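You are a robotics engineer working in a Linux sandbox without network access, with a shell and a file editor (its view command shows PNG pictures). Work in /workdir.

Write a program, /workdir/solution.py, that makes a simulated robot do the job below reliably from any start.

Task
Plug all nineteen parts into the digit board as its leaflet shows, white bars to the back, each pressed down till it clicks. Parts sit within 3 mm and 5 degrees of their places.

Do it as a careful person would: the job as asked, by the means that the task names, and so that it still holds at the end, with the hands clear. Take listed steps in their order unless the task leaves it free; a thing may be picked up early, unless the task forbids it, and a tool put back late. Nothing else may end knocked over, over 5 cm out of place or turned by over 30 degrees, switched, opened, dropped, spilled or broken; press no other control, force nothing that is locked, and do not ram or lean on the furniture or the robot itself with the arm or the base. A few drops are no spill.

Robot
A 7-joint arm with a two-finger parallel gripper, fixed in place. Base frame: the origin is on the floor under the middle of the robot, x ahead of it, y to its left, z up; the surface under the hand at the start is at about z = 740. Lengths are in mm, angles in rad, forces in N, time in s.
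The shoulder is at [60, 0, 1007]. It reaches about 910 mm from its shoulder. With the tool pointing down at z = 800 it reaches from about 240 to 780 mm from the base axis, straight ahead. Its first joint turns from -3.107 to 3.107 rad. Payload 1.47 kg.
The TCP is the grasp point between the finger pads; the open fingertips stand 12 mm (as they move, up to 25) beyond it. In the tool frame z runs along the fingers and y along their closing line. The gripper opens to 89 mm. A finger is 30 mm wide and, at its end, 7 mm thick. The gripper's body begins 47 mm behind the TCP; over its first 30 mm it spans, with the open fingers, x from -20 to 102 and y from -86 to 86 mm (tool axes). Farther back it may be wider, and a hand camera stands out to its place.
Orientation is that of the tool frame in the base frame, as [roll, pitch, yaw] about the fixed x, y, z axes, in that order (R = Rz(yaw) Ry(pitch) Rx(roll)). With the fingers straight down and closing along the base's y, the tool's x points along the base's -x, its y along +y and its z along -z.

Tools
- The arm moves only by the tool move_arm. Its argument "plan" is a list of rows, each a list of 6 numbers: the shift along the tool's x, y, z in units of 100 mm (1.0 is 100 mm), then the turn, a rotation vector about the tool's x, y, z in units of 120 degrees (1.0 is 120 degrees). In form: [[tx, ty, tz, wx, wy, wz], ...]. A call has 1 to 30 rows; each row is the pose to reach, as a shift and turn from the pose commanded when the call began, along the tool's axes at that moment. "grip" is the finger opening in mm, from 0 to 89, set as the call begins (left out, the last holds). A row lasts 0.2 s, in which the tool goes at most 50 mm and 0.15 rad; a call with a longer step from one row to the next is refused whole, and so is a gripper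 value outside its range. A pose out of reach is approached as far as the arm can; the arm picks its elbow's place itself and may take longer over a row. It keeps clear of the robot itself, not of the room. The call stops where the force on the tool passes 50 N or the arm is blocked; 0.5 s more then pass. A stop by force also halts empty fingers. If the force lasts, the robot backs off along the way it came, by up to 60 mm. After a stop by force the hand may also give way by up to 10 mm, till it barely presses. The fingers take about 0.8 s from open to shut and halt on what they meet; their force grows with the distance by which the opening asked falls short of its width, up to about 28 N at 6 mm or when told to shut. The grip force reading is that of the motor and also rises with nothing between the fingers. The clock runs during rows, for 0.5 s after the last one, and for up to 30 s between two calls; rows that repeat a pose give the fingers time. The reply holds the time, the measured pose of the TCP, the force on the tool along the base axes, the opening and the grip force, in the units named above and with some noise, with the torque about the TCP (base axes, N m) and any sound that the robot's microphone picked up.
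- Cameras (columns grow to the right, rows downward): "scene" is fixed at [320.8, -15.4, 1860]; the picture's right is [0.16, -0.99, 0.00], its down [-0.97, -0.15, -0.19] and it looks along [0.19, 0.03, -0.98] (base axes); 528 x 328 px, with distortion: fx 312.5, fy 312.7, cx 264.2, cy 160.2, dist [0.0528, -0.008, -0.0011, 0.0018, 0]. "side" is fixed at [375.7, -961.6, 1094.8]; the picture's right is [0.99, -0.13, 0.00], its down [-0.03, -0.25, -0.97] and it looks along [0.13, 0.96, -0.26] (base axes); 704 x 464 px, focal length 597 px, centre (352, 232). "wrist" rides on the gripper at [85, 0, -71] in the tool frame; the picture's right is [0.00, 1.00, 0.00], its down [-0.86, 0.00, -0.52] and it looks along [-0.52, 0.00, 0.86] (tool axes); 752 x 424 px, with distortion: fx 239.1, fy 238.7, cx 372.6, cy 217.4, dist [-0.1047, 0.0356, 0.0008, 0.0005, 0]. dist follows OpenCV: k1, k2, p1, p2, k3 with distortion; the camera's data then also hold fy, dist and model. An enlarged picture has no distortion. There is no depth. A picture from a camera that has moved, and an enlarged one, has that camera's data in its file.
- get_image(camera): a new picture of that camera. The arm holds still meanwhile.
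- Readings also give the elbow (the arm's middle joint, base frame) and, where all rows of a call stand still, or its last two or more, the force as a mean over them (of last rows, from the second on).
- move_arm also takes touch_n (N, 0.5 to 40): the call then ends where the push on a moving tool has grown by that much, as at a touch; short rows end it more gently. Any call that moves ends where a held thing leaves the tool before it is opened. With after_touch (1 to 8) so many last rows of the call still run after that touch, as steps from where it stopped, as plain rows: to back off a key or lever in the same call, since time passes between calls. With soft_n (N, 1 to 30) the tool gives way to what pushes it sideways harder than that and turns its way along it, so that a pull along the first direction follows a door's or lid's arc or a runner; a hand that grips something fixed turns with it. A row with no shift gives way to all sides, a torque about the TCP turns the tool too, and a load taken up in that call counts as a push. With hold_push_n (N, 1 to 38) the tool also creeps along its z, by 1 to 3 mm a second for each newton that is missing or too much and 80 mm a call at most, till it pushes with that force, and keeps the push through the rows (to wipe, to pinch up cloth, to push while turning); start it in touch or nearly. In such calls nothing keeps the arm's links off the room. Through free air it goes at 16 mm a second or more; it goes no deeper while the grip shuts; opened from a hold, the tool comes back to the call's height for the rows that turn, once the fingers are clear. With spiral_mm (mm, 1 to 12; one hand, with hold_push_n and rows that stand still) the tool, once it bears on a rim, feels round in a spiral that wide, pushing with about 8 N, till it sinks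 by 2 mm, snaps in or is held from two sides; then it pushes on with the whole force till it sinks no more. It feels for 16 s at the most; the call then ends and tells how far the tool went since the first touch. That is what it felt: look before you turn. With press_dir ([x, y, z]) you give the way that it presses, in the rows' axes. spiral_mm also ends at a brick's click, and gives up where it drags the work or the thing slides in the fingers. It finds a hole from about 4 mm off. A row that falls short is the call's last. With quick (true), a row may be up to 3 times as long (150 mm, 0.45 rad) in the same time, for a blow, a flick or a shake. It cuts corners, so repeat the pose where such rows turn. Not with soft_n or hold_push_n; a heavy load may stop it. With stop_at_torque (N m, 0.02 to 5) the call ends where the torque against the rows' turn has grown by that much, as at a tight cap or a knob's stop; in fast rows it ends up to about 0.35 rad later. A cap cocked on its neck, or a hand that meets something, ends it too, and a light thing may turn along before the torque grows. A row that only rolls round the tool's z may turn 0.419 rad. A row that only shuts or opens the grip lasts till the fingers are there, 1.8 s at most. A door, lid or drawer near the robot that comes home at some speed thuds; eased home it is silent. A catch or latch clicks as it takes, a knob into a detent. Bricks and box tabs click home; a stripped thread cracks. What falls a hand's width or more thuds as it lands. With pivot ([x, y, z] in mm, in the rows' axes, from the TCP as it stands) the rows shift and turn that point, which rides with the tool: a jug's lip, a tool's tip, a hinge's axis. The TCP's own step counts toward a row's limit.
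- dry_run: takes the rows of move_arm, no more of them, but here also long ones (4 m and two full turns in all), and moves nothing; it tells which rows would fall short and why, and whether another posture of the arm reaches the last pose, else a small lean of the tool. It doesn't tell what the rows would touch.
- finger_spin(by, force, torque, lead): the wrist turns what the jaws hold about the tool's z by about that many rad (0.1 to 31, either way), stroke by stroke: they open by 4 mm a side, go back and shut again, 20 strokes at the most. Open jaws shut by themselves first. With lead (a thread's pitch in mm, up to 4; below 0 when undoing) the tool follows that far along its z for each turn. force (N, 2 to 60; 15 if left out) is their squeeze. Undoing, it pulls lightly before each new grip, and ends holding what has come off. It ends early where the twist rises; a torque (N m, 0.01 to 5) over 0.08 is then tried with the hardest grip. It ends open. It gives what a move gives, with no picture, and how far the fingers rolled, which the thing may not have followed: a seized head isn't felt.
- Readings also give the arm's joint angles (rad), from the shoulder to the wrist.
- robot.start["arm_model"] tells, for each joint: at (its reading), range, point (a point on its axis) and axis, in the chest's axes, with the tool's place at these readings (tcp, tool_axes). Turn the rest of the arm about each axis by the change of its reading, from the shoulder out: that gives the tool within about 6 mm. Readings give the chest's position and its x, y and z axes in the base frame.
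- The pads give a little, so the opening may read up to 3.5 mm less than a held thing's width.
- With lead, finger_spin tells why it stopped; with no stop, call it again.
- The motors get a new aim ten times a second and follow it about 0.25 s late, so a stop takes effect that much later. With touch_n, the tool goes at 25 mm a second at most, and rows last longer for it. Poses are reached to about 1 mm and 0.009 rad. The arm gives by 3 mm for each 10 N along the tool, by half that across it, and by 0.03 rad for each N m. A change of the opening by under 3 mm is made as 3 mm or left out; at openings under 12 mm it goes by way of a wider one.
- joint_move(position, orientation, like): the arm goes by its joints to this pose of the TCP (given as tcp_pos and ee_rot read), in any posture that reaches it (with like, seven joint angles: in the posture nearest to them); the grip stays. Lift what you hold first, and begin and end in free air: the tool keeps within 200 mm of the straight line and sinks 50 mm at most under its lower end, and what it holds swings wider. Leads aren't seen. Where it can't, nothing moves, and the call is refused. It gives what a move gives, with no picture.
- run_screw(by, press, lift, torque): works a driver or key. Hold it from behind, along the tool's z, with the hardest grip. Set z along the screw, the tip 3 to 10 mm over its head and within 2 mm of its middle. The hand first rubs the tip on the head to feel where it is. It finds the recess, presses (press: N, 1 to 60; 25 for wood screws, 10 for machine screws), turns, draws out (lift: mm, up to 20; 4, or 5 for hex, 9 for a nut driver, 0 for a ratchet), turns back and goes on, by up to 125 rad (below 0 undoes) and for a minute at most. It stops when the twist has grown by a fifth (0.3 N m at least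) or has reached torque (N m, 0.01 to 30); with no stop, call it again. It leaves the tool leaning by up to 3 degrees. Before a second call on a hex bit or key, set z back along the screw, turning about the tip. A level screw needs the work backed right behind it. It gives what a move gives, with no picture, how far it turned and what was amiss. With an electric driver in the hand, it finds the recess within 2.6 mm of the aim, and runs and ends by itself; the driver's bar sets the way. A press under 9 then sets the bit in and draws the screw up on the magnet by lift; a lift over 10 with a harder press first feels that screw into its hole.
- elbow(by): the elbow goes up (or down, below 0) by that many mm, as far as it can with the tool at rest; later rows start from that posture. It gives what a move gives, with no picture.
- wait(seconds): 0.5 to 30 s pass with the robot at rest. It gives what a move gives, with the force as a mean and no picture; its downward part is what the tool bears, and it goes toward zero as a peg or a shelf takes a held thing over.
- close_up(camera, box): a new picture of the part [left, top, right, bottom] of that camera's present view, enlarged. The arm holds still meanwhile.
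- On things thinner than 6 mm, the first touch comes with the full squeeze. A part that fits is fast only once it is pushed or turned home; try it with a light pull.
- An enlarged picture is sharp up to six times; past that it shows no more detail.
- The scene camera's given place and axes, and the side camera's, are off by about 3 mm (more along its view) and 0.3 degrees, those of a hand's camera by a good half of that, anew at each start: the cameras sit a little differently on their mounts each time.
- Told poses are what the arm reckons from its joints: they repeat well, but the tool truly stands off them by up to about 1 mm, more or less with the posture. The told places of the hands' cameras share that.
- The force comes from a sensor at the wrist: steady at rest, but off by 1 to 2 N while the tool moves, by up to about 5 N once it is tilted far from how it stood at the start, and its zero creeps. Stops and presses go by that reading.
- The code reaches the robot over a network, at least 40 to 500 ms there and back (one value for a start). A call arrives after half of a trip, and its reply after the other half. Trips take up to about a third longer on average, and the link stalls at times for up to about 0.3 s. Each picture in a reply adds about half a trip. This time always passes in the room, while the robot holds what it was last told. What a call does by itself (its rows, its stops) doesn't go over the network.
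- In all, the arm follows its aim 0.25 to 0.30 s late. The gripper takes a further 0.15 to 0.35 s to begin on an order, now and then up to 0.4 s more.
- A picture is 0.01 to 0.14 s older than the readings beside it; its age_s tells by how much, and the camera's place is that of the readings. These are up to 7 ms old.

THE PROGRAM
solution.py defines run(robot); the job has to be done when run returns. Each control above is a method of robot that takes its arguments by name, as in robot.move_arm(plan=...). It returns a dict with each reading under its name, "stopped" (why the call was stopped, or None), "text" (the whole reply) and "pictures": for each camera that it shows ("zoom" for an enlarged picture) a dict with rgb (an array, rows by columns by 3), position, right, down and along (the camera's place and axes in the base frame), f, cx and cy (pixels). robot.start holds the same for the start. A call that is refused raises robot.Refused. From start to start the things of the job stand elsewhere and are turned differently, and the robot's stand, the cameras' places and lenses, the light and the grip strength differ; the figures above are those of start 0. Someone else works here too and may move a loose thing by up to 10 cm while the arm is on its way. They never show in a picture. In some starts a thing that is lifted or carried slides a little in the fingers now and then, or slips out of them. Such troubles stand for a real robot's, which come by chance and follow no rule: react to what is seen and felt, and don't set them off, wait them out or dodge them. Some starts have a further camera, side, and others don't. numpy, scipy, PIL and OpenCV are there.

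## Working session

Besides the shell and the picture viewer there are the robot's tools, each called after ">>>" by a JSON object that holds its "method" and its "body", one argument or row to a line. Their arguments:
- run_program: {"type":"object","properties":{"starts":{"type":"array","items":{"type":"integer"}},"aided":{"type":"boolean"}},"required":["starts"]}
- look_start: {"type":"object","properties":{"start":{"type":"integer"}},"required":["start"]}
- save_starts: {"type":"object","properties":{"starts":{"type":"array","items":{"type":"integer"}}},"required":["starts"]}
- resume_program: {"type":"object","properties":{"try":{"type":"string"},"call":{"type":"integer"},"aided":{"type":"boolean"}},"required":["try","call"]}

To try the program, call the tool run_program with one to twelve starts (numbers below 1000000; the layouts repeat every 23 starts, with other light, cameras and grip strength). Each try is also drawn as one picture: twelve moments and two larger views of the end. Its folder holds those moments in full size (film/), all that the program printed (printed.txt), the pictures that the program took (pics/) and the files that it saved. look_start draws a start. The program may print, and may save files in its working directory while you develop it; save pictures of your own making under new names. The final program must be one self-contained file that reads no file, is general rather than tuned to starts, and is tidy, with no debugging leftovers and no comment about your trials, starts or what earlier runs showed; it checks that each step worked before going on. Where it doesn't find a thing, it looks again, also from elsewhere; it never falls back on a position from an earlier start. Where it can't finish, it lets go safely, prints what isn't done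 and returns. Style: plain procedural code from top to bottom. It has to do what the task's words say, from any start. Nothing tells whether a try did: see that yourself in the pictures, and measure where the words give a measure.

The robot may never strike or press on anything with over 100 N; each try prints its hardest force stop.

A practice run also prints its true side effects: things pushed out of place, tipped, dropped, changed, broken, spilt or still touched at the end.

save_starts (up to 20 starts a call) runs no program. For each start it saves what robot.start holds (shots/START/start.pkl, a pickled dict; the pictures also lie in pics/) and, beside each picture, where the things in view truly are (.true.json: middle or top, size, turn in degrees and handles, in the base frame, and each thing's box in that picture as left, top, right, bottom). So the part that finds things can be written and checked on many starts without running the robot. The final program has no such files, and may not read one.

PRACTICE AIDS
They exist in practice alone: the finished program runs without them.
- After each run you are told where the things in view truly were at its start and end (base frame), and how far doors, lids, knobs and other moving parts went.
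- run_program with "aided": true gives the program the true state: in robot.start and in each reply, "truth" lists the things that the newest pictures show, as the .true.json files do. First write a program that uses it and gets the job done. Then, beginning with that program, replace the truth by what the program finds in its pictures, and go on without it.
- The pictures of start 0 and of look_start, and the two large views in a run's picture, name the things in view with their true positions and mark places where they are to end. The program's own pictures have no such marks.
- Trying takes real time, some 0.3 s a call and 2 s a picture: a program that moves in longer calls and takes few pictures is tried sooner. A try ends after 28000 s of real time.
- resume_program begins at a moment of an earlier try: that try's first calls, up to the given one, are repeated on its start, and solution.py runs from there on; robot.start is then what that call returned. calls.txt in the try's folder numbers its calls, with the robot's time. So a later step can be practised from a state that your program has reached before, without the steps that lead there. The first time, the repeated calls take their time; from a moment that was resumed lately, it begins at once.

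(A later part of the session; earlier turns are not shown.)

>>> {"method": "run_program", "body": {
  "starts": [0,1,4,5,6,7,8,10,13,15,16,22]
}}

```text
start 0: the program ran to its end; ended at 3532 s after 1268 calls; force stops 0; side effects: none; picture: runs/018_start0/film.png
truly, at the start (base frame, mm): decoder block middle [803.0, 309.0, 760.0], turned -164.0 degrees; display block middle [652.0, -377.0, 760.0], turned -4.0 degrees; beige resistor block middle [439.0, 148.0, 748.0], turned -7.0 degrees; beige resistor block middle [392.0, -80.0, 747.0], turned 48.0 degrees; beige resistor block middle [443.0, -147.0, 747.0], turned -79.0 degrees; beige resistor block middle [735.0, -348.0, 747.0], turned -162.0 degrees; beige resistor block middle [723.0, -145.0, 751.0], turned 100.0 degrees; beige resistor block middle [549.0, -172.0, 761.0], turned -90.0 degrees; beige resistor block middle [369.0, -155.0, 747.0], turned 25.0 degrees; green button block middle [372.0, 37.0, 749.0], turned -165.0 degrees; blue resistor block middle [435.0, 5.0, 747.0], turned -120.0 degrees; green button block middle [720.0, 129.0, 749.0], turned 6.0 degrees; blue resistor block middle [720.0, 180.0, 747.0], turned -160.0 degrees; green button block middle [359.0, 164.0, 749.0], turned -152.0 degrees; blue resistor block middle [737.0, 63.0, 747.0], turned -132.0 degrees; green button block middle [816.0, -278.0, 749.0], turned -91.0 degrees
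truly, at the end (base frame, mm): decoder block middle [590.0, 32.0, 771.0], turned -90.0 degrees; display block middle [590.0, -108.0, 771.0], turned -90.0 degrees; beige resistor block middle [674.0, -36.0, 769.0], turned 90.0 degrees; beige resistor block middle [618.0, -36.0, 769.0], turned 90.0 degrees; beige resistor block middle [534.0, -36.0, 769.0], turned 90.0 degrees; beige resistor block middle [646.0, -36.0, 769.0], turned 90.0 degrees; beige resistor block middle [562.0, -36.0, 769.0], turned 89.0 degrees; beige resistor block middle [506.0, -36.0, 769.0], turned 90.0 degrees; beige resistor block middle [590.0, -36.0, 769.0], turned 90.0 degrees; green button block middle [653.0, 94.0, 770.0], turned 90.0 degrees; blue resistor block middle [653.0, 148.0, 769.0], turned 91.0 degrees; green button block middle [720.0, 129.0, 749.0], turned 6.0 degrees; blue resistor block middle [720.0, 180.0, 747.0], turned -160.0 degrees; green button block middle [569.0, 94.0, 770.0], turned 90.0 degrees; blue resistor block middle [390.0, 98.0, 747.0], turned 172.0 degrees; green button block middle [611.0, 94.0, 770.0], turned 90.0 degrees
-110.  972.] [-0.28 -0.54  0.01  2.51 -0.15  1.25 -0.11]
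   REFUSED it found no way there; nothing moved [ 269. -184. 1002.] [-0.72 -0.79 -0.    2.61  0.    1.23 -0.01] from [ 305. -149.  990.] [-0.48 -0.66 -0.    2.55 -0.08  1.25 -0.07]
   REFUSED it found no way there; nothing moved [ 269. -184. 1002.] [-0.72 -0.79 -0.    2.61  0.    1.23 -0.01] from [ 317. -174. 1017.] [-0.59 -0.61 -0.    2.45 -0.    1.26 -0.03]
   REFUSED it found no way there; nothing moved [ 269. -184. 1002.] [-0.72 -0.79 -0.    2.61  0.    1.23 -0.01] from [ 303. -173. 1005.] [-0.68 -0.65 -0.01  2.51  0.1   1.25 -0.01]
   REFUSED it found no way there; nothing moved [ 269. -184. 1002.] [-0.72 -0.79 -0.    2.61  0.    1.23 -0.01] from [ 337. -213. 1045.] [-0.73 -0.59 -0.    2.4   0.13  1.16  0.04]
   REFUSED it found no way there; nothing moved [ 326. -185. 1019.] [-0.74 -0.75 -0.    2.6   0.24  1.06  0.06] from [ 337. -213. 1045.] [-0.73 -0.59 -0.    2.4   0.13  1.16  0.04]
Trying another viewpoint: no clear way was found.
  survey d193 14 2 2 5 blu2.1 gre2.1 red2.2 bla2.1 blu2.1 blu2.1 blu2.2 bla1.3 bla1.3 bla1.0
  close d194 2v blue [389. -81. 747.] q2.06 -> [389.1 -81.1 746.6] q2.13 up[-1.  0. -0.] [ 0.96  0.81  0.91 -0.  ]
  plan d195 plug cost 3.7 (1.7) w32 o41.0 lean 45/45 over 6.7 
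  held d196 [ 0.57  0.24 -2.34] [ 0.59 -3.26 -0.44] [1.44 1.75 1.75 1.75 1.75] w 31.9 sockets [0. 0.]
  held d197 [-0.18  0.   -0.13] [-0.07 -0.01 -0.13] [1.78 1.73 1.74 1.75 1.75] w 31.9 sockets [0. 0.]
  stands True d198 [ 0.88  0.95 -0.52  0.06  2.91]
   touch 2.5 off [0.18 0.11 5.42] [0.6, -0.1, 0.9]
   press 25 0.02 [-2.1, -0.7, 23.5] 18.5 True
   SHORT [653.2 148.5 858.6] [648.0, 147.8, 839.9] [0.4, -0.3, -0.8] [0.248, 0.597, -0.002, 1.583, -0.003, 0.976, 0.257] ["joints allow a turn about the tool's z of: [3.316, -3.665]"]
== blue [ 21. 138.] t=3485.0 call 1188 pic 326 wall 4860
  close d199 2v blue [717. 185. 747.] q2.11 -> [717.1 184.1 746.6] q2.22 up[-1.  0.  0.] [0.95 0.91 0.9  0.  ]
  plan none
Trying again with the blue part: no grasp fits.
  close d201 2v blue [390. 104. 747.] q2.12 -> [389.2 103.3 746.6] q2.18 up[-1. -0.  0.] [ 0.96  0.87  0.9  -0.  ]
  plan d202 plug cost 3.6 (1.7) w32 o41.0 lean 45/45 over 6.7 
OVER BUDGET
END 13 {'calls': 872, 'pics': 331, 'n': 202, 't': 3530.2} {'viewpoints': 20, 'travel': 32, 'photograph': 8, 'find_board': 3, 'read_survey': 213, 'read_close_ups': 41, 'plan_move': 109, 'measure_held': 23, 'stands_at': 1} wall 4918.362363100052 1798386123.7528272

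start 1: the simulator could not run this start; take another

start 4: the simulator could not run this start; take another

start 5: the program ran to its end; ended at 3810 s after 1445 calls; force stops 0; side effects: none; picture: runs/018_start5/film.png
truly, at the start (base frame, mm): decoder block middle [427.0, 197.0, 760.0], turned 14.0 degrees; display block middle [721.0, -517.0, 760.0], turned 55.0 degrees; beige resistor block middle [426.0, -55.0, 747.0], turned 17.0 degrees; beige resistor block middle [361.0, -167.0, 747.0], turned 91.0 degrees; beige resistor block middle [420.0, -247.0, 747.0], turned -72.0 degrees; beige resistor block middle [757.0, -373.0, 747.0], turned 106.0 degrees; beige resistor block middle [312.0, -496.0, 747.0], turned -154.0 degrees; beige resistor block middle [742.0, -276.0, 748.0], turned -138.0 degrees; beige resistor block middle [703.0, -322.0, 747.0], turned -88.0 degrees; green button block middle [743.0, 17.0, 749.0], turned -58.0 degrees; blue resistor block middle [514.0, 228.0, 747.0], turned -89.0 degrees; green button block middle [734.0, -47.0, 749.0], turned 144.0 degrees; blue resistor block middle [567.0, 42.0, 753.0], turned 180.0 degrees; green button block middle [384.0, 86.0, 749.0], turned 13.0 degrees; blue resistor block middle [625.0, 220.0, 747.0], turned 24.0 degrees; green button block middle [818.0, -398.0, 749.0], turned 176.0 degrees
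truly, at the end (base frame, mm): decoder block middle [590.0, -118.0, 771.0], turned -90.0 degrees; display block middle [590.0, -258.0, 771.0], turned -90.0 degrees; beige resistor block middle [590.0, -186.0, 769.0], turned 90.0 degrees; beige resistor block middle [534.0, -186.0, 769.0], turned 90.0 degrees; beige resistor block middle [674.0, -186.0, 769.0], turned 90.0 degrees; beige resistor block middle [618.0, -186.0, 769.0], turned 90.0 degrees; beige resistor block middle [562.0, -186.0, 769.0], turned 90.0 degrees; beige resistor block middle [646.0, -186.0, 769.0], turned -90.0 degrees; beige resistor block middle [506.0, -186.0, 769.0], turned 90.0 degrees; green button block middle [636.0, -57.0, 773.0], turned 92.0 degrees; blue resistor block middle [514.0, 228.0, 747.0], turned -89.0 degrees; green button block middle [331.0, -169.0, 749.0], turned -57.0 degrees; blue resistor block middle [567.0, 42.0, 753.0], turned 180.0 degrees; green button block middle [404.0, 98.0, 749.0], turned 171.0 degrees; blue resistor block middle [625.0, 220.0, 747.0], turned 24.0 degrees; green button block middle [818.0, -398.0, 749.0], turned 176.0 degrees
0 over 1.6 
    ['heard: pop']
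  held d191 [ 0.32  0.05 -2.62] [0.25 6.82 0.97] [1.3  1.34 1.33 1.36 1.37] w 32.1 sockets [-0.23 -0.33]
  held d192 [18.48  1.93 10.47] [ 0.02  0.47 -0.39] [1.45 1.39 1.37 1.4  1.5 ] w 32.1 sockets [-0.07 -0.38]
  held d193 [ 0.34 -0.43 -0.1 ] [-0.09 -0.14 -0.03] [1.72 1.63 1.65 1.66 1.68] w 32.1 sockets [-0.04 -0.38]
Trying again with the green part: the part sits too badly in the fingers.
  close d194 2v green [426. 102. 759.] q2.15 -> [418.1  96.1 747.6] q2.16 up[-1. -0.  0.] [ 0.94  0.86  0.9  -0.  ]
  plan d195 stage cost 7.7 (0.9) w32 o41.0 lean 5/5 over 12.7 [ 336. -165.  748.]
  close d196 2v green [454. 102. 750.] q2.21 -> [455.3 100.1 747.6] q2.25 up[-1. -0.  0.] [0.96 0.93 0.9  0.  ]
  plan d197 plug cost 3.1 (1.3) w32 o41.0 lean 35/55 over 4.4 
  held d198 [ 0.19  0.08 -6.24] [-0.21  4.78 -0.15] [1.43 1.61 1.61 1.61 1.62] w 32.1 sockets [-0.15 -0.25]
Trying again with the green part: the part sits too badly in the fingers.
  close d199 2v green [402. 101. 753.] q2.15 -> [409.  100.8 748.5] q2.25 up[1.   0.   0.03] [ 0.96  0.93  0.9  -0.51]
  plan d200 stage cost 6.5 (0.5) w32 o41.0 lean 2/nan over 11.0 [403.  92. 748.]
   touch 3 off [-0.47 -0.2   1.08] [1.7, 1.3, 0.5]
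  close d201 2v green [ 818. -395.  748.] q2.21 -> [ 817.6 -394.6  747.6] q2.13 up[-1. -0.  0.] [0.92 0.84 0.91 0.  ]
  plan none
Trying again with the green part: no grasp fits.
  close d203 2v green [ 818. -395.  748.] q2.13 -> [ 817.4 -394.6  747.6] q2.11 up[-1. -0.  0.] [0.92 0.82 0.91 0.  ]
  plan none
Trying again with the green part: no grasp fits.
  close d205 2v green [ 373. -306.  748.] q2.15 -> [ 371.6 -305.9  747.6] q2.26 up[-1.  0. -0.] [0.98 0.92 0.91 0.  ]
  plan d206 plug cost 2.5 (1.3) w32 o41.0 lean 40/50 over 6.4 
  held d207 [ 0.81  0.03 -4.55] [-0.   -5.64  0.61] [1.21 1.71 1.72 1.72 1.72] w 32.1 sockets [-0.07 -0.6 ]
   touch 6 off [ 0.87 -0.19  7.22] [0.5, 0.7, 0.8]
  held d208 [ 0.37  0.   -0.29] [-0.02  0.11 -0.45] [1.83 1.74 1.74 1.74 1.74] w 32.1 sockets [-0.04 -0.53]
  stands False d209 [ 0.59  0.   -1.51  0.02  1.04]
Trying again with the green part: the part doesn't seem to stand in its sockets.
  close d210 2v green [610. -56. 773.] q2.05 -> None
OVER BUDGET
END 10 {'calls': 1034, 'pics': 331, 'n': 210, 't': 3808.6} {'viewpoints': 18, 'travel': 34, 'photograph': 8, 'find_board': 3, 'read_survey': 138, 'read_close_ups': 65, 'plan_move': 101, 'measure_held': 32, 'stands_at': 1} wall 5310.468164920807 1798386538.2020776

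start 6: the program ran to its end; ended at 3246 s after 1449 calls; force stops 0; side effects: none; picture: runs/018_start6/film.png
truly, at the start (base frame, mm): decoder block middle [408.0, 174.0, 760.0], turned -144.0 degrees; display block middle [751.0, -273.0, 760.0], turned -2.0 degrees; beige resistor block middle [339.0, 327.0, 747.0], turned -69.0 degrees; beige resistor block middle [371.0, -264.0, 747.0], turned -128.0 degrees; beige resistor block middle [621.0, -273.0, 747.0], turned -113.0 degrees; beige resistor block middle [470.0, -273.0, 747.0], turned -115.0 degrees; beige resistor block middle [351.0, 49.0, 747.0], turned -128.0 degrees; beige resistor block middle [541.0, -261.0, 747.0], turned 19.0 degrees; beige resistor block middle [822.0, -210.0, 747.0], turned -124.0 degrees; green button block middle [799.0, 395.0, 749.0], turned -32.0 degrees; blue resistor block middle [480.0, 466.0, 747.0], turned 78.0 degrees; green button block middle [486.0, 293.0, 754.0], turned 0.0 degrees; blue resistor block middle [579.0, 453.0, 747.0], turned 138.0 degrees; green button block middle [399.0, 305.0, 749.0], turned -163.0 degrees; blue resistor block middle [591.0, 494.0, 747.0], turned 16.0 degrees; green button block middle [730.0, 23.0, 749.0], turned -61.0 degrees
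truly, at the end (base frame, mm): decoder block middle [590.0, 132.0, 771.0], turned -90.0 degrees; display block middle [590.0, -8.0, 771.0], turned -90.0 degrees; beige resistor block middle [646.0, 64.0, 769.0], turned 90.0 degrees; beige resistor block middle [562.0, 64.0, 769.0], turned 91.0 degrees; beige resistor block middle [674.0, 64.0, 769.0], turned 90.0 degrees; beige resistor block middle [506.0, 64.0, 769.0], turned 90.0 degrees; beige resistor block middle [534.0, 64.0, 769.0], turned 90.0 degrees; beige resistor block middle [590.0, 64.0, 769.0], turned 91.0 degrees; beige resistor block middle [618.0, 64.0, 769.0], turned 90.0 degrees; green button block middle [799.0, 395.0, 749.0], turned -32.0 degrees; blue resistor block middle [653.0, 248.0, 769.0], turned 91.0 degrees; green button block middle [653.0, 194.0, 770.0], turned 90.0 degrees; blue resistor block middle [579.0, 453.0, 747.0], turned 138.0 degrees; green button block middle [569.0, 194.0, 770.0], turned 90.0 degrees; blue resistor block middle [591.0, 494.0, 747.0], turned 16.0 degrees; green button block middle [611.0, 194.0, 770.0], turned -90.0 degrees
[-1.  0.  0.] [0.96 0.93 0.9  0.  ]
  plan none
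Trying again with the green part: no grasp fits.
  close d197 2v green [797. 392. 749.] q2.25 -> [796.7 391.8 748.6] q2.12 up[-1. -0. -0.] [0.94 0.82 0.91 0.  ]
  plan none
Trying again with the green part: no grasp fits.
  close d199 2v green [797. 392. 749.] q2.12 -> [796.7 391.9 748.6] q2.25 up[-1.  0. -0.] [0.96 0.93 0.9  0.  ]
  plan none
Trying again with the green part: no grasp fits.
  close d201 2v green [797. 392. 749.] q2.25 -> [796.7 391.4 748.6] q2.15 up[-1. -0. -0.] [0.94 0.85 0.91 0.  ]
  plan none
Trying again with the green part: no grasp fits.
Not done: the green part at (-63, 84) on the board.
== blue [ 63. 138.] t=3057.7 call 1241 pic 318 wall 4662
  close d203 2v blue [734. 153. 747.] q2.24 -> [734.7 152.3 746.6] q2.23 up[-1. -0. -0.] [ 0.95  0.92  0.9  -0.  ]
  plan d204 stage cost 7.8 (1.7) w32 o37.0 lean 15/15 over 4.2 [373. 237. 747.]
  close d205 2v blue [485. 464. 747.] q2.25 -> [485.1 464.1 746.6] q2.22 up[-1. -0. -0.] [0.97 0.89 0.91 0.  ]
  plan d206 stage cost 6.6 (0.6) w32 o41.0 lean 0/0 over 9.5 [395. 134. 747.]
  close d207 2v blue [388. 141. 747.] q2.15 -> [387.9 140.9 746.6] q2.14 up[-1.  0. -0.] [ 0.95  0.83  0.9  -0.  ]
  plan d208 plug cost 4.0 (1.9) w32 o41.0 lean 45/45 over 6.7 
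   REFUSED it found no way there; nothing moved [629. 248. 849.] [ 0.7   0.61  0.    1.86  1.61 -0.48 -1.08] from [592. 319. 929.] [ 0.52  0.26  0.02  2.05  0.08  0.32 -0.97]
   REFUSED it found no way there; nothing moved [629. 248. 849.] [ 0.7   0.61  0.    1.86  1.61 -0.48 -1.08] from [648. 334. 922.] [ 0.59  0.43  0.03  1.95  0.85 -0.09 -1.03]
  held d209 [ 0.89  0.08 -2.7 ] [ 0.3  -3.13  0.04] [1.51 1.73 1.73 1.73 1.73] w 31.9 sockets [0. 0.]
  held d210 [-0.41 -0.16  0.23] [ 0.15  0.17 -0.1 ] [1.79 1.72 1.72 1.73 1.75] w 31.9 sockets [0. 0.]
  stands True d211 [0.7  0.89 0.25 0.07 4.95]
   touch 2.5 off [ 0.27 -0.09  5.77] [-1.3, -0.9, 0.5]
   press 25 0.27 [-4.9, -2.4, 24.4] 18.5 True
   SHORT [653.  248.1 858.9] [648.4, 245.9, 839.1] [-1.0, -0.9, -0.4] [0.396, 0.716, 0.0, 1.388, 0.002, 1.058, 0.394] ["joints allow a turn about the tool's z of: [2.967, -3.84]"]
== blue [ 21. 138.] t=3240.2 call 1307 pic 330 wall 4917
OVER BUDGET
END 13 {'calls': 979, 'pics': 331, 'n': 211, 't': 3245.4} {'viewpoints': 20, 'travel': 37, 'photograph': 8, 'find_board': 3, 'read_survey': 188, 'read_close_ups': 40, 'plan_move': 129, 'measure_held': 26, 'stands_at': 1} wall 4925.366392612457 1798386115.5526288

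start 7: the simulator could not run this start; take another

start 8: the simulator could not run this start; take another

start 10: the simulator could not run this start; take another

start 13: the program did not end by itself; ended at 56 s after 40 calls; force stops 0; side effects: none; picture: runs/018_start13/film.png
truly, at the start (base frame, mm): decoder block middle [735.0, 73.0, 760.0], turned 23.0 degrees; display block middle [683.0, -278.0, 766.0], turned -90.0 degrees; beige resistor block middle [518.0, 371.0, 747.0], turned -79.0 degrees; beige resistor block middle [486.0, -362.0, 747.0], turned -106.0 degrees; beige resistor block middle [625.0, -170.0, 759.0], turned -35.0 degrees; beige resistor block middle [445.0, -360.0, 747.0], turned -118.0 degrees; beige resistor block middle [747.0, -203.0, 747.0], turned -10.0 degrees; beige resistor block middle [818.0, -278.0, 747.0], turned -12.0 degrees; beige resistor block middle [723.0, -121.0, 752.0], turned -172.0 degrees; green button block middle [346.0, 92.0, 749.0], turned 27.0 degrees; blue resistor block middle [574.0, 192.0, 751.0], turned 0.0 degrees; green button block middle [426.0, -9.0, 749.0], turned -76.0 degrees; blue resistor block middle [362.0, 155.0, 747.0], turned -9.0 degrees; green button block middle [596.0, 379.0, 749.0], turned 62.0 degrees; blue resistor block middle [798.0, 262.0, 747.0], turned -136.0 degrees; green button block middle [735.0, -61.0, 749.0], turned -73.0 degrees
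truly, at the end (base frame, mm): decoder block middle [735.0, 73.0, 760.0], turned 23.0 degrees; display block middle [683.0, -278.0, 766.0], turned -90.0 degrees; beige resistor block middle [518.0, 371.0, 747.0], turned -79.0 degrees; beige resistor block middle [486.0, -362.0, 747.0], turned -106.0 degrees; beige resistor block middle [625.0, -170.0, 759.0], turned -35.0 degrees; beige resistor block middle [445.0, -360.0, 747.0], turned -118.0 degrees; beige resistor block middle [747.0, -203.0, 747.0], turned -10.0 degrees; beige resistor block middle [818.0, -278.0, 747.0], turned -12.0 degrees; beige resistor block middle [723.0, -121.0, 752.0], turned -172.0 degrees; green button block middle [346.0, 92.0, 749.0], turned 27.0 degrees; blue resistor block middle [574.0, 192.0, 751.0], turned 0.0 degrees; green button block middle [426.0, -9.0, 749.0], turned -76.0 degrees; blue resistor block middle [362.0, 155.0, 747.0], turned -9.0 degrees; green button block middle [596.0, 379.0, 749.0], turned 62.0 degrees; blue resistor block middle [798.0, 262.0, 747.0], turned -136.0 degrees; green button block middle [735.0, -61.0, 749.0], turned -73.0 degrees
wall start 1798381207.9398615
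board [590.14  10.86 764.33] 0.04 [-0.59 -2.03  0.37] [-0.85 -0.64 -5.87] [147.83 140.   127.01]
== display [   0. -118.] t=19.8 call 12 pic 6 wall 27

start 15: the program did not end by itself; ended at 50 s after 40 calls; force stops 0; side effects: none; picture: runs/018_start15/film.png
truly, at the start (base frame, mm): decoder block middle [374.0, 82.0, 760.0], turned 8.0 degrees; display block middle [730.0, -382.0, 761.0], turned 39.0 degrees; beige resistor block middle [382.0, -27.0, 747.0], turned -40.0 degrees; beige resistor block middle [405.0, -126.0, 747.0], turned -89.0 degrees; beige resistor block middle [390.0, -409.0, 747.0], turned 72.0 degrees; beige resistor block middle [505.0, -435.0, 747.0], turned 124.0 degrees; beige resistor block middle [400.0, -335.0, 747.0], turned -133.0 degrees; beige resistor block middle [821.0, -297.0, 747.0], turned 10.0 degrees; beige resistor block middle [304.0, -153.0, 747.0], turned -139.0 degrees; green button block middle [773.0, 211.0, 749.0], turned -21.0 degrees; blue resistor block middle [764.0, 296.0, 747.0], turned 102.0 degrees; green button block middle [307.0, 117.0, 749.0], turned 113.0 degrees; blue resistor block middle [626.0, 300.0, 747.0], turned 100.0 degrees; green button block middle [532.0, 307.0, 749.0], turned 178.0 degrees; blue resistor block middle [413.0, 174.0, 747.0], turned 100.0 degrees; green button block middle [523.0, -222.0, 762.0], turned 94.0 degrees
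truly, at the end (base frame, mm): decoder block middle [374.0, 82.0, 760.0], turned 8.0 degrees; display block middle [730.0, -382.0, 761.0], turned 39.0 degrees; beige resistor block middle [382.0, -27.0, 747.0], turned -40.0 degrees; beige resistor block middle [405.0, -126.0, 747.0], turned -89.0 degrees; beige resistor block middle [390.0, -409.0, 747.0], turned 72.0 degrees; beige resistor block middle [505.0, -435.0, 747.0], turned 124.0 degrees; beige resistor block middle [400.0, -335.0, 747.0], turned -133.0 degrees; beige resistor block middle [821.0, -297.0, 747.0], turned 10.0 degrees; beige resistor block middle [304.0, -153.0, 747.0], turned -139.0 degrees; green button block middle [773.0, 211.0, 749.0], turned -21.0 degrees; blue resistor block middle [764.0, 296.0, 747.0], turned 102.0 degrees; green button block middle [307.0, 117.0, 749.0], turned 113.0 degrees; blue resistor block middle [626.0, 300.0, 747.0], turned 100.0 degrees; green button block middle [532.0, 307.0, 749.0], turned 178.0 degrees; blue resistor block middle [413.0, 174.0, 747.0], turned 100.0 degrees; green button block middle [523.0, -222.0, 762.0], turned 94.0 degrees
wall start 1798381208.8725352
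board [590.08 -39.92 764.02] 0.02 [-0.92 -1.83  0.34] [ 0.77 -0.01 -1.8 ] [148.96 140.   123.59]
== display [   0. -118.] t=18.4 call 12 pic 6 wall 24

start 16: the simulator could not run this start; take another

start 22: the simulator could not run this start; take another
```

```bash
cd /workdir; grep -v "SHORT\|touch 2.5\|REFUSED" runs/018_start0/printed.txt | cut -c1-170 | sed 's/Trying again with the/TRY/' | awk '/^  held/{print $1,$2,$3,$4,$5,$6,$7,$8,$9,$10,$11,$12; next}{print}' | head -215
```

```text
wall start 1798381205.3904626
board [589.28  10.03 763.58] -0.22 [-0.44 -1.92  0.13] [ 0.79 -0.02 -3.01] [144.76 140.   122.14]
== display [  -0. -118.] t=22.4 call 12 pic 6 wall 33
  survey d1 14 2 2 10 dis2.2 dec2.2 bei2.1 bei1.9 bei2.1 bei2.1 bei2.1 bei2.2 bei1.8 gre2.2 gre2.2 gre2.1 gre2.1 blu2.1 blu2.2 blu2.2 blu2.1 red2.2 bla1.7 bla1.3 bla1.1 b
  close d2 2v display [ 651. -377.  763.] q2.17 -> [ 650.7 -376.7  763.1] q2.08 up[-0.  0.  1.] [  0.81   0.9    0.93 -14.  ]
  plan d3 plug cost 1.2 (1.2) w62 o71.0 lean 10/10 over 0.0 
held d4 [-0.8 0.88 -1.58] [-0.68 -0.2 -0.19] [1.48 1.44 1.44 1.44
   touch 6 off [ 0.15 -0.42  9.81] [0.0, -0.1, 1.5]
held d5 [ 0.35 -0.12 -0.55] [ 0.01 -0.19 0.17] [1.56 1.51
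held d6 [0.56 0.23 0.61] [ 0.01 -0.19 0.05] [1.58 1.52 1.51
  stands True d7 [ 0.53  0.77 -0.32  0.17  2.93]
   press 25 -0.08 [-2.9, 2.1, 24.3] 12.8 True
== decoder [-0. 22.] t=166.7 call 73 pic 27 wall 929
  close d8 2v decoder [803. 309. 764.] q2.24 -> [802.  308.5 763.6] q2.29 up[0. 0. 1.] [  0.95   0.97   0.93 -14.  ]
  plan d9 plug cost 3.2 (1.8) w58 o67.0 lean 45/45 over 0.3 
held d10 [-0.59 1.14 -2.54] [ 0.66 0.02 -0.07] [1.71 1.82 1.81
held d11 [ 0.42 -0.31 -0.03] [-0. -0. -0.08] [1.9 1.84 1.84
  stands True d12 [ 0.93  0.97 -0.12 -0.32  0.06]
   press 25 0.32 [-4.0, -0.7, 25.3] 18.5 True
== beige [ 84. -46.] t=264.4 call 104 pic 33 wall 1021
  close d13 2v beige [439. 143. 748.] q2.10 -> [437.6 143.4 747.8] q2.17 up[-1.    0.09 -0.04] [0.93 0.89 0.9  0.6 ]
  plan d14 plug cost 3.4 (2.4) w32 o41.0 lean 37/55 over 7.6 
held d15 [ 0.16 -0.06 -3.19] [-0.3 -1.51 0.09] [1.56 1.68 1.66
held d16 [-1.08 0.67 0.09] [-0.04 0.08 -0.16] [1.65 1.62 1.61 1.61
  stands True d17 [ 0.7   0.91 -0.72  0.37  2.98]
   press 25 0.12 [-3.4, 0.3, 24.4] 18.5 True
== beige [ 56. -46.] t=350.1 call 134 pic 39 wall 1100
  close d18 2v beige [ 727. -144.  750.] q2.15 -> [ 727.3 -144.4  749.6] q2.10 up[-0.98  0.15 -0.1 ] [0.92 0.82 0.91 0.23]
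  plan d19 stage cost 7.0 (0.9) w32 o41.0 lean 13/15 over 12.0 [398. 308. 747.]
  close d20 2v beige [389. 311. 746.] q2.15 -> [387.9 311.5 746.6] q2.19 up[-1.  0. -0.] [0.97 0.85 0.91 0.  ]
  plan d21 plug cost 3.2 (2.1) w32 o41.0 lean 40/50 over 6.9 
   SLIP 21.1 [376.1 316.1 827.7]
TRY beige part: the part slipped.
  survey d22 14 2 2 8 bei2.1 bei2.0 bei2.1 bei2.1 bei1.8 gre2.1 gre2.2 gre2.1 gre2.2 blu2.1 blu2.2 blu2.2 blu2.1 red2.2 bla2.0 bei2.0 bla1.2 bla1.2
  close d23 2v beige [ 732. -343.  747.] q2.11 -> [ 731.8 -343.   746.6] q2.21 up[-1.  0. -0.] [0.95 0.9  0.9  0.  ]
  plan d24 plug cost 3.4 (1.7) w32 o41.0 lean 35/55 over 8.1 
held d25 [-0.73 -0.29 -0.8 ] [-0.46 0.06 0.39] [1.67 1.63 1.63
held d26 [ 0.98 0.59 -2.47] [0.6 0.25 0.06] [1.65 1.68 1.68
  stands True d27 [ 0.72  0.86 -0.39  0.14  2.92]
   press 25 0.12 [-3.0, 0.2, 24.1] 18.5 True
== beige [ 28. -46.] t=615.8 call 225 pic 65 wall 1372
  close d28 2v beige [ 436. -148.  747.] q2.09 -> [ 437.3 -148.6  746.6] q2.18 up[-1.  0.  0.] [ 0.94  0.88  0.89 -0.  ]
  plan d29 plug cost 4.3 (2.8) w32 o41.0 lean 45/45 over 6.7 
held d30 [ 0.26 0.32 -2.75] [ 0.41 -2.78 -0.68] [1.44 1.24
held d31 [ 1.79 -0.44 3.59] [ 0.2 -8.57 -0.73] [1.43 1.3
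held d32 [ 0.27 -0. 0.16] [0.04 0.11 0.7 ] [1.65 1.56
   touch 6 off [-0.   -0.48 10.64] [-0.8, 1.7, 2.0]
held d33 [-0.22 0.02 -5.01] [-0.41 0.54 -0.38] [1.49 1.64 1.64 1.65
   touch 6 off [ 0.31 -0.33  7.55] [0.2, 1.7, 2.3]
held d34 [-0.08 0.42 0.02] [0.05 0.01 0.71] [1.74 1.62 1.63 1.65
  stands True d35 [ 0.31  0.9  -0.56  0.72  0.98]
TRY beige part: the part didn't click home.
Trying another viewpoint: no clear way was found.
Trying another viewpoint: no clear way was found.
Trying another viewpoint: no clear way was found.
  survey d36 13 2 2 6 bei2.0 bei2.1 bei1.9 gre2.1 gre2.2 gre2.0 gre2.2 blu2.1 blu2.1 blu2.2 blu2.1 red2.2 bla1.9 bei2.0 bei2.0 bla1.4 bla1.4 bla1.2
  close d37 2v beige [612. -35. 770.] q2.00 -> [612.1 -34.6 770.6] q2.06 up[ 1. -0.  0.] [ 0.93  0.8   0.82 -0.  ]
  plan d38 stage cost 6.6 (0.6) w32 o41.0 lean 0/0 over 9.5 [ 395. -256.  747.]
  close d39 2v beige [394. -84. 747.] q2.06 -> [394.7 -83.6 746.6] q2.11 up[-1. -0. -0.] [0.91 0.87 0.84 0.  ]
  plan d40 plug cost 4.6 (2.9) w32 o41.0 lean 35/55 over 8.1 
held d41 [-0.19 0.26 -3.27] [ 0.06 1.06 -0.49] [1.66 1.66 1.67
held d42 [-0.22 0.07 1.2 ] [-0.12 -0.78 0.17] [1.67 1.64 1.67
  stands True d43 [ 0.8   0.92 -0.02  0.12  2.82]
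   press 25 0.22 [-3.2, 0.6, 24.6] 18.5 True
== beige [ -0. -46.] t=1025.6 call 358 pic 96 wall 1833
  close d44 2v beige [ 371. -159.  747.] q2.00 -> [ 370.7 -159.6  746.6] q2.18 up[-1.  0.  0.] [0.94 0.88 0.9  0.  ]
  plan d45 plug cost 2.5 (1.6) w32 o41.0 lean 30/60 over 7.9 
held d46 [ 0.28 0.1 -3.36] [-0.14 0.31 -0.05] [1.66 1.62 1.65
held d47 [-0.02 -0.58 0.45] [-0.23 -0.08 0.45] [1.68 1.55 1.54 1.55
  stands True d48 [0.83 0.91 0.45 0.13 0.9 ]
   press 25 0.22 [-2.0, 0.3, 23.8] 18.0 True
== beige [-28. -46.] t=1112.7 call 389 pic 102 wall 1926
  close d49 2v beige [ 549. -171.  765.] q1.90 -> [ 548.4 -171.   765.9] q1.89 up[-0.04  0.26  0.97] [ 0.81  0.92  0.41 -0.55]
  close d50 3v beige [ 548. -171.  766.] q1.89 -> [ 548.2 -171.   765.9] q1.88 up[-0.01  0.26  0.97] [ 0.76  0.92  0.48 -0.74]
  close d51 4v beige [ 548. -171.  766.] q1.88 -> [ 548.1 -171.1  765.9] q1.86 up[0.   0.26 0.97] [ 0.75  0.91  0.53 -0.8 ]
  plan d52 stage cost 11.3 (0.9) w14 o23.0 lean 0/47 over 0.0 [392. -75. 751.]
  close d53 2v beige [388. -81. 758.] q2.15 -> [386.  -87.4 746.6] q2.14 up[-1.  0.  0.] [ 0.94  0.84  0.9  -0.  ]
  plan d54 plug cost 3.8 (2.0) w32 o41.0 lean 30/60 over 7.9 
TRY beige part: the part isn't where it was.
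  close d55 2v beige [391. 313. 747.] q2.04 -> [391.  312.9 746.6] q2.20 up[ 1. -0.  0.] [0.96 0.87 0.91 0.  ]
  plan d56 plug cost 3.5 (1.7) w32 o41.0 lean 30/60 over 7.9 
held d57 [-0.03 0.13 -4.53] [-0.27 -0.27 -0.4 ] [1.57 1.62 1.64
held d58 [-0.47 0.18 0.42] [ 0.04 -0.07 0.01] [1.63 1.56 1.54
  stands True d59 [ 0.75  0.9  -0.22 -0.08  2.81]
   press 25 0.12 [-2.0, 0.0, 23.4] 18.5 True
== beige [-56. -46.] t=1312.3 call 457 pic 116 wall 2147
  close d60 2v beige [ 386. -260.  747.] q2.15 -> [ 385.3 -260.6  746.6] q2.18 up[ 1. -0.  0.] [ 0.94  0.88  0.9  -0.  ]
  plan d61 plug cost 4.8 (1.7) w32 o41.0 lean 30/60 over 7.9 
held d62 [ 0.49 0.3 -7.31] [ 0.2 -3.37 0.52] [1.52 1.11
TRY beige part: the part sits too badly in the fingers.
  close d63 2v beige [ 387. -185.  752.] q2.15 -> [ 389.3 -184.8  746.6] q2.17 up[-1.  0. -0.] [ 0.94  0.9   0.84 -0.  ]
  plan d64 plug cost 4.6 (1.5) w32 o41.0 lean 30/60 over 7.9 
held d65 [ 2.78 0.2 -4.69] [-0.36 -0.89 0.41] [1.48 1.59 1.62
held d66 [-0.43 0.06 -0.09] [ 0.05 0.01 -0.15] [1.66 1.44 1.48
  stands True d67 [0.78 0.9  0.15 0.02 0.9 ]
   press 25 0.32 [-2.4, 0.9, 25.5] 18.5 True
== beige [-84. -46.] t=1467.7 call 511 pic 126 wall 2319
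  close d68 2v beige [386. -87. 747.] q2.14 -> None
  survey d69 14 2 2 7 gre2.1 gre2.2 gre2.0 gre2.1 blu2.2 blu2.1 blu2.2 blu2.1 red2.2 bla2.0 bla1.2 bla1.2
  survey d70 14 2 2 6 gre2.1 gre2.2 gre2.1 gre2.1 blu2.2 blu2.2 blu2.2 blu2.1 red2.2 bla2.0 bei1.9 bla1.3 bla1.2 bla1.0
  close d71 2v beige [326. -39. 747.] q1.86 -> [325.7 -38.8 746.6] q2.12 up[-1. -0. -0.] [ 0.92  0.84  0.91 -0.  ]
  plan d72 stage cost 7.4 (1.3) w32 o41.0 lean 25/25 over 17.0 [ 380. -119.  747.]
  close d73 2v beige [ 373. -125.  747.] q2.15 -> [ 371.9 -125.1  746.6] q2.18 up[-1. -0.  0.] [ 0.94  0.88  0.91 -0.  ]
  plan d74 plug cost 5.9 (2.4) w32 o41.0 lean 55/35 over 5.3 
held d75 [ 2.21 -5.03 11.48] [0.5 1.6 0.1] [0.91 0.8 0.83
TRY beige part: the part sits too badly in the fingers.
While clearing the hand: the hand didn't get where it was sent.
While clearing the hand: a pose is out of reach.
While clearing the hand: no clear way was found.
While clearing the hand: a pose is out of reach.
While clearing the hand: no clear way was found.
While clearing the hand: a pose is out of reach.
   SLIP 88.9 [ 388.4 -191.5 1158.3]
TRY beige part: the part slipped.
  survey d76 14 2 2 6 gre2.1 gre2.2 gre2.0 gre2.1 blu2.1 blu2.2 blu2.2 blu2.1 red2.2 bla1.9 bei2.0 bla1.2 bla1.2 bla1.2 bla1.2
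  close d77 2v beige [ 350. -223.  747.] q2.03 -> [ 349.8 -223.3  746.6] q2.15 up[-1. -0.  0.] [ 0.95  0.83  0.91 -0.  ]
  plan d78 plug cost 6.0 (2.4) w32 o41.0 lean 55/35 over 5.3 
held d79 [ 1.73 0.36 -1.19] [0.74 6.28 0.03] [1.48 1.47 1.52
TRY beige part: the part sits too badly in the fingers.
  close d80 2v beige [378. -79. 759.] q2.15 -> [374.9 -79.8 748.1] q2.17 up[-1.    0.02  0.01] [ 0.93  0.88  0.91 -1.17]
  plan d81 stage cost 6.8 (0.7) w32 o41.0 lean 6/5 over 9.8 [ 380. -149.  747.]
   touch 3 off [ 0.58 -0.01  1.73] [0.0, -0.5, 1.1]
  close d82 2v beige [ 373. -155.  748.] q2.15 -> [ 372.2 -155.6  746.6] q2.14 up[-1. -0.  0.] [ 0.94  0.84  0.91 -0.  ]
  plan d83 plug cost 6.2 (2.7) w32 o41.0 lean 55/35 over 5.3 
held d84 [ 1.57 1.8 -2.72] [-0.37 5.76 -0.33] [1.55 1.22 1.53
   touch 6 off [-1.17  1.05  7.96] [-1.1, 1.7, 1.6]
held d85 [ 0.31 -2.06 0.57] [-0.29 0.15 -0.04] [1.62 1.27 1.49
held d86 [0.02 0.15 0.12] [ 0.45 0. -0.04] [1.45 1.31 1.29
  stands True d87 [ 0.69  0.92  1.15 -0.21  0.92]
   press 25 0.42 [-3.0, 0.8, 24.1] 18.5 True
== green [63. 84.] t=2145.7 call 727 pic 191 wall 3114
  close d88 2v green [370.  42. 749.] q2.11 -> [370.6  41.2 748.6] q2.10 up[-1. -0.  0.] [ 0.95  0.79  0.91 -0.  ]
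  plan d89 plug cost 3.3 (1.5) w32 o41.0 lean 35/55 over 4.4 
held d90 [-1.55 -0.25 -0.3 ] [ 0.25 0.06 -0.88] [1.6 1.56
   touch 6 off [1.23 0.41 9.64] [-1.9, 2.0, 2.9]
held d91 [ 1.65 0.67 -3.34] [ 0.11 0.92 -0.74] [1.66 1.65
held d92 [-0.1 -0.07 -0.32] [-0.01 -0.13 1.04] [1.71 1.61 1.65 1.67
  stands True d93 [ 0.83  0.88 -0.65  0.54  0.81]
   press 25 -0.08 [-3.0, -0.6, 24.4] 18.5 True
== green [21. 84.] t=2245.2 call 763 pic 198 wall 3203
  close d94 2v green [720. 125. 749.] q2.03 -> [720.  124.6 748.6] q2.18 up[1. 0. 0.] [0.96 0.87 0.9  0.  ]
  plan none
TRY green part: no grasp fits.
  close d96 2v green [357. 168. 749.] q2.08 -> [356.5 167.1 748.6] q2.22 up[ 1.  0. -0.] [0.96 0.89 0.91 0.  ]
  plan d97 plug cost 2.5 (1.3) w32 o41.0 lean 40/50 over 6.4 
held d98 [-1.17 0.03 -2.89] [0.42 6.39 0.25] [1.43 1.74 1.73 1.74
   touch 6 off [ 0.6  -0.25  8.51] [-1.0, 2.1, 2.6]
held d99 [-0.36 -0.2 0.05] [-0.01 -0.01 -0.13] [1.82 1.75 1.75 1.76
   touch 6 off [0.12 0.66 8.56] [-0.9, 2.3, 2.0]
held d100 [-0.35 -0.24 0.07] [-0.03 -0.12 -0.05] [1.78 1.72 1.73 1.73
   touch 6 off [ 0.45 -1.08  8.17] [-1.3, 2.1, 2.2]
held d101 [ 0.58 0.32 -0.11] [-0.01 0.01 -0.08] [1.81 1.76 1.75
   touch 6 off [-0.06  0.74  8.55] [-1.7, 1.8, 2.8]
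TRY green part: the pins don't find the sockets.
  close d102 2v green [393. 101. 758.] q2.15 -> [400.6 104.5 748.6] q2.23 up[-1.  0. -0.] [ 0.96  0.91  0.9  -0.  ]
  plan d103 stage cost 6.6 (0.5) w32 o41.0 lean 5/5 over 9.9 [388.  92. 749.]
  close d104 2v green [ 811. -278.  749.] q2.19 -> [ 810.6 -277.8  748.6] q2.11 up[ 1. -0. -0.] [0.95 0.8  0.91 0.  ]
  plan d105 plug cost 3.3 (1.4) w32 o41.0 lean 35/55 over 4.4 
held d106 [-0.21 -0.1 -3.91] [-0.19 -0.67 0.24] [1.6 1.62 1.61 1.62
TRY green part: the part sits too badly in the fingers.
  close d107 2v green [388. -79. 755.] q2.15 -> [393.  -79.  748.6] q2.25 up[-1.  0.  0.] [ 0.96  0.93  0.9  -0.  ]
  plan d108 stage cost 6.6 (0.5) w32 o41.0 lean 5/5 over 11.4 [ 374. -146.  749.]
  close d109 2v green [ 374. -156.  749.] q2.15 -> [ 373.3 -156.3  748.6] q2.25 up[-1.  0.  0.] [0.97 0.93 0.89 0.  ]
  plan d110 plug cost 2.5 (1.3) w32 o41.0 lean 40/50 over 6.4 
held d111 [ 1.3 -0.01 -2.33] [-0.05 -6.43 0.26] [1.48 1.53 1.73
   touch 6 off [ 0.91 -0.34  8.31] [-1.3, 1.5, 1.6]
held d112 [ 0.47 -0.29 0.01] [ 0.02 -0. -0.37] [1.8 1.75
   touch 6 off [-0.23  0.2   8.32] [-1.6, 1.9, 3.0]
held d113 [-0.16 0.61 -0.02] [ 0.01 -0. -0.09] [1.81 1.75 1.75
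held d114 [-0.16 -0.12 -0.03] [-0. -0. 0.07] [1.82 1.77 1.76 1.77
  stands True d115 [ 0.43  0.96 -0.42 -0.39  4.96]
   press 25 0.32 [-2.6, -0.7, 24.3] 18.5 True
== green [-21.  84.] t=2648.7 call 909 pic 225 wall 3700
  close d116 2v green [720. 125. 749.] q2.18 -> [720.  124.7 748.6] q2.20 up[1. 0. 0.] [0.96 0.88 0.9  0.  ]
  plan none
TRY green part: no grasp fits.
  close d118 2v green [720. 125. 749.] q2.20 -> [720.1 124.5 748.6] q2.18 up[1. 0. 0.] [ 0.95  0.87  0.9  -0.  ]
  plan none
TRY green part: no grasp fits.
  close d120 2v green [390. 102. 749.] q2.15 -> [389.5 102.7 748.6] q2.26 up[-1. -0. -0.] [0.97 0.93 0.91 0.  ]
  plan d121 plug cost 1.8 (1.5) w32 o41.0 lean 30/60 over 2.2 
held d122 [ 0.41 -0.03 -3.27] [-0.35 0.59 0.05] [1.66 1.67 1.68
held d123 [-0.07 0.02 0.41] [-0.06 -0.05 -0.29] [1.77 1.71 1.71 1.71
  stands True d124 [ 0.88  0.92 -0.48  0.07  0.79]
   press 25 0.22 [-2.6, -0.8, 24.8] 18.5 True
== green [-63.  84.] t=2760.7 call 949 pic 235 wall 3848
  close d125 2v green [720. 125. 749.] q2.18 -> [719.8 124.8 748.6] q2.18 up[1. 0. 0.] [0.96 0.86 0.9  0.  ]
  plan none
TRY green part: no grasp fits.
  close d127 2v green [720. 125. 749.] q2.18 -> [720.  124.5 748.6] q2.19 up[1. 0. 0.] [0.95 0.88 0.9  0.  ]
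  plan none
TRY green part: no grasp fits.
  close d129 2v green [720. 124. 749.] q2.19 -> [720.  124.6 748.6] q2.19 up[1. 0. 0.] [0.96 0.87 0.9  0.  ]
  plan none
TRY green part: no grasp fits.
  close d131 2v green [720. 125. 749.] q2.19 -> [720.1 124.6 748.6] q2.18 up[1. 0. 0.] [0.96 0.86 0.9  0.  ]
  plan none
TRY green part: no grasp fits.
  close d133 2v green [720. 125. 749.] q2.18 -> [719.9 124.7 748.6] q2.18 up[1. 0. 0.] [ 0.95  0.87  0.9  -0.  ]
  plan none
TRY green part: no grasp fits.
  close d135 2v green [720. 125. 749.] q2.18 -> [719.9 124.7 748.6] q2.18 up[1. 0. 0.] [0.96 0.86 0.9  0.  ]
  plan none
TRY green part: no grasp fits.
  close d137 2v green [720. 125. 749.] q2.18 -> [719.9 124.4 748.6] q2.16 up[1. 0. 0.] [0.95 0.85 0.9  0.  ]
  plan none
TRY green part: no grasp fits.
  close d139 2v green [720. 124. 749.] q2.16 -> [719.9 124.5 748.6] q2.18 up[1. 0. 0.] [0.96 0.86 0.9  0.  ]
  plan none
TRY green part: no grasp fits.
  close d141 2v green [720. 125. 749.] q2.18 -> [720.1 124.5 748.6] q2.21 up[1. 0. 0.] [ 0.96  0.89  0.9  -0.  ]
  plan none
TRY green part: no grasp fits.
  close d143 2v green [720. 125. 749.] q2.21 -> [720.  124.6 748.6] q2.16 up[1. 0. 0.] [0.95 0.85 0.9  0.  ]
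  plan none
```

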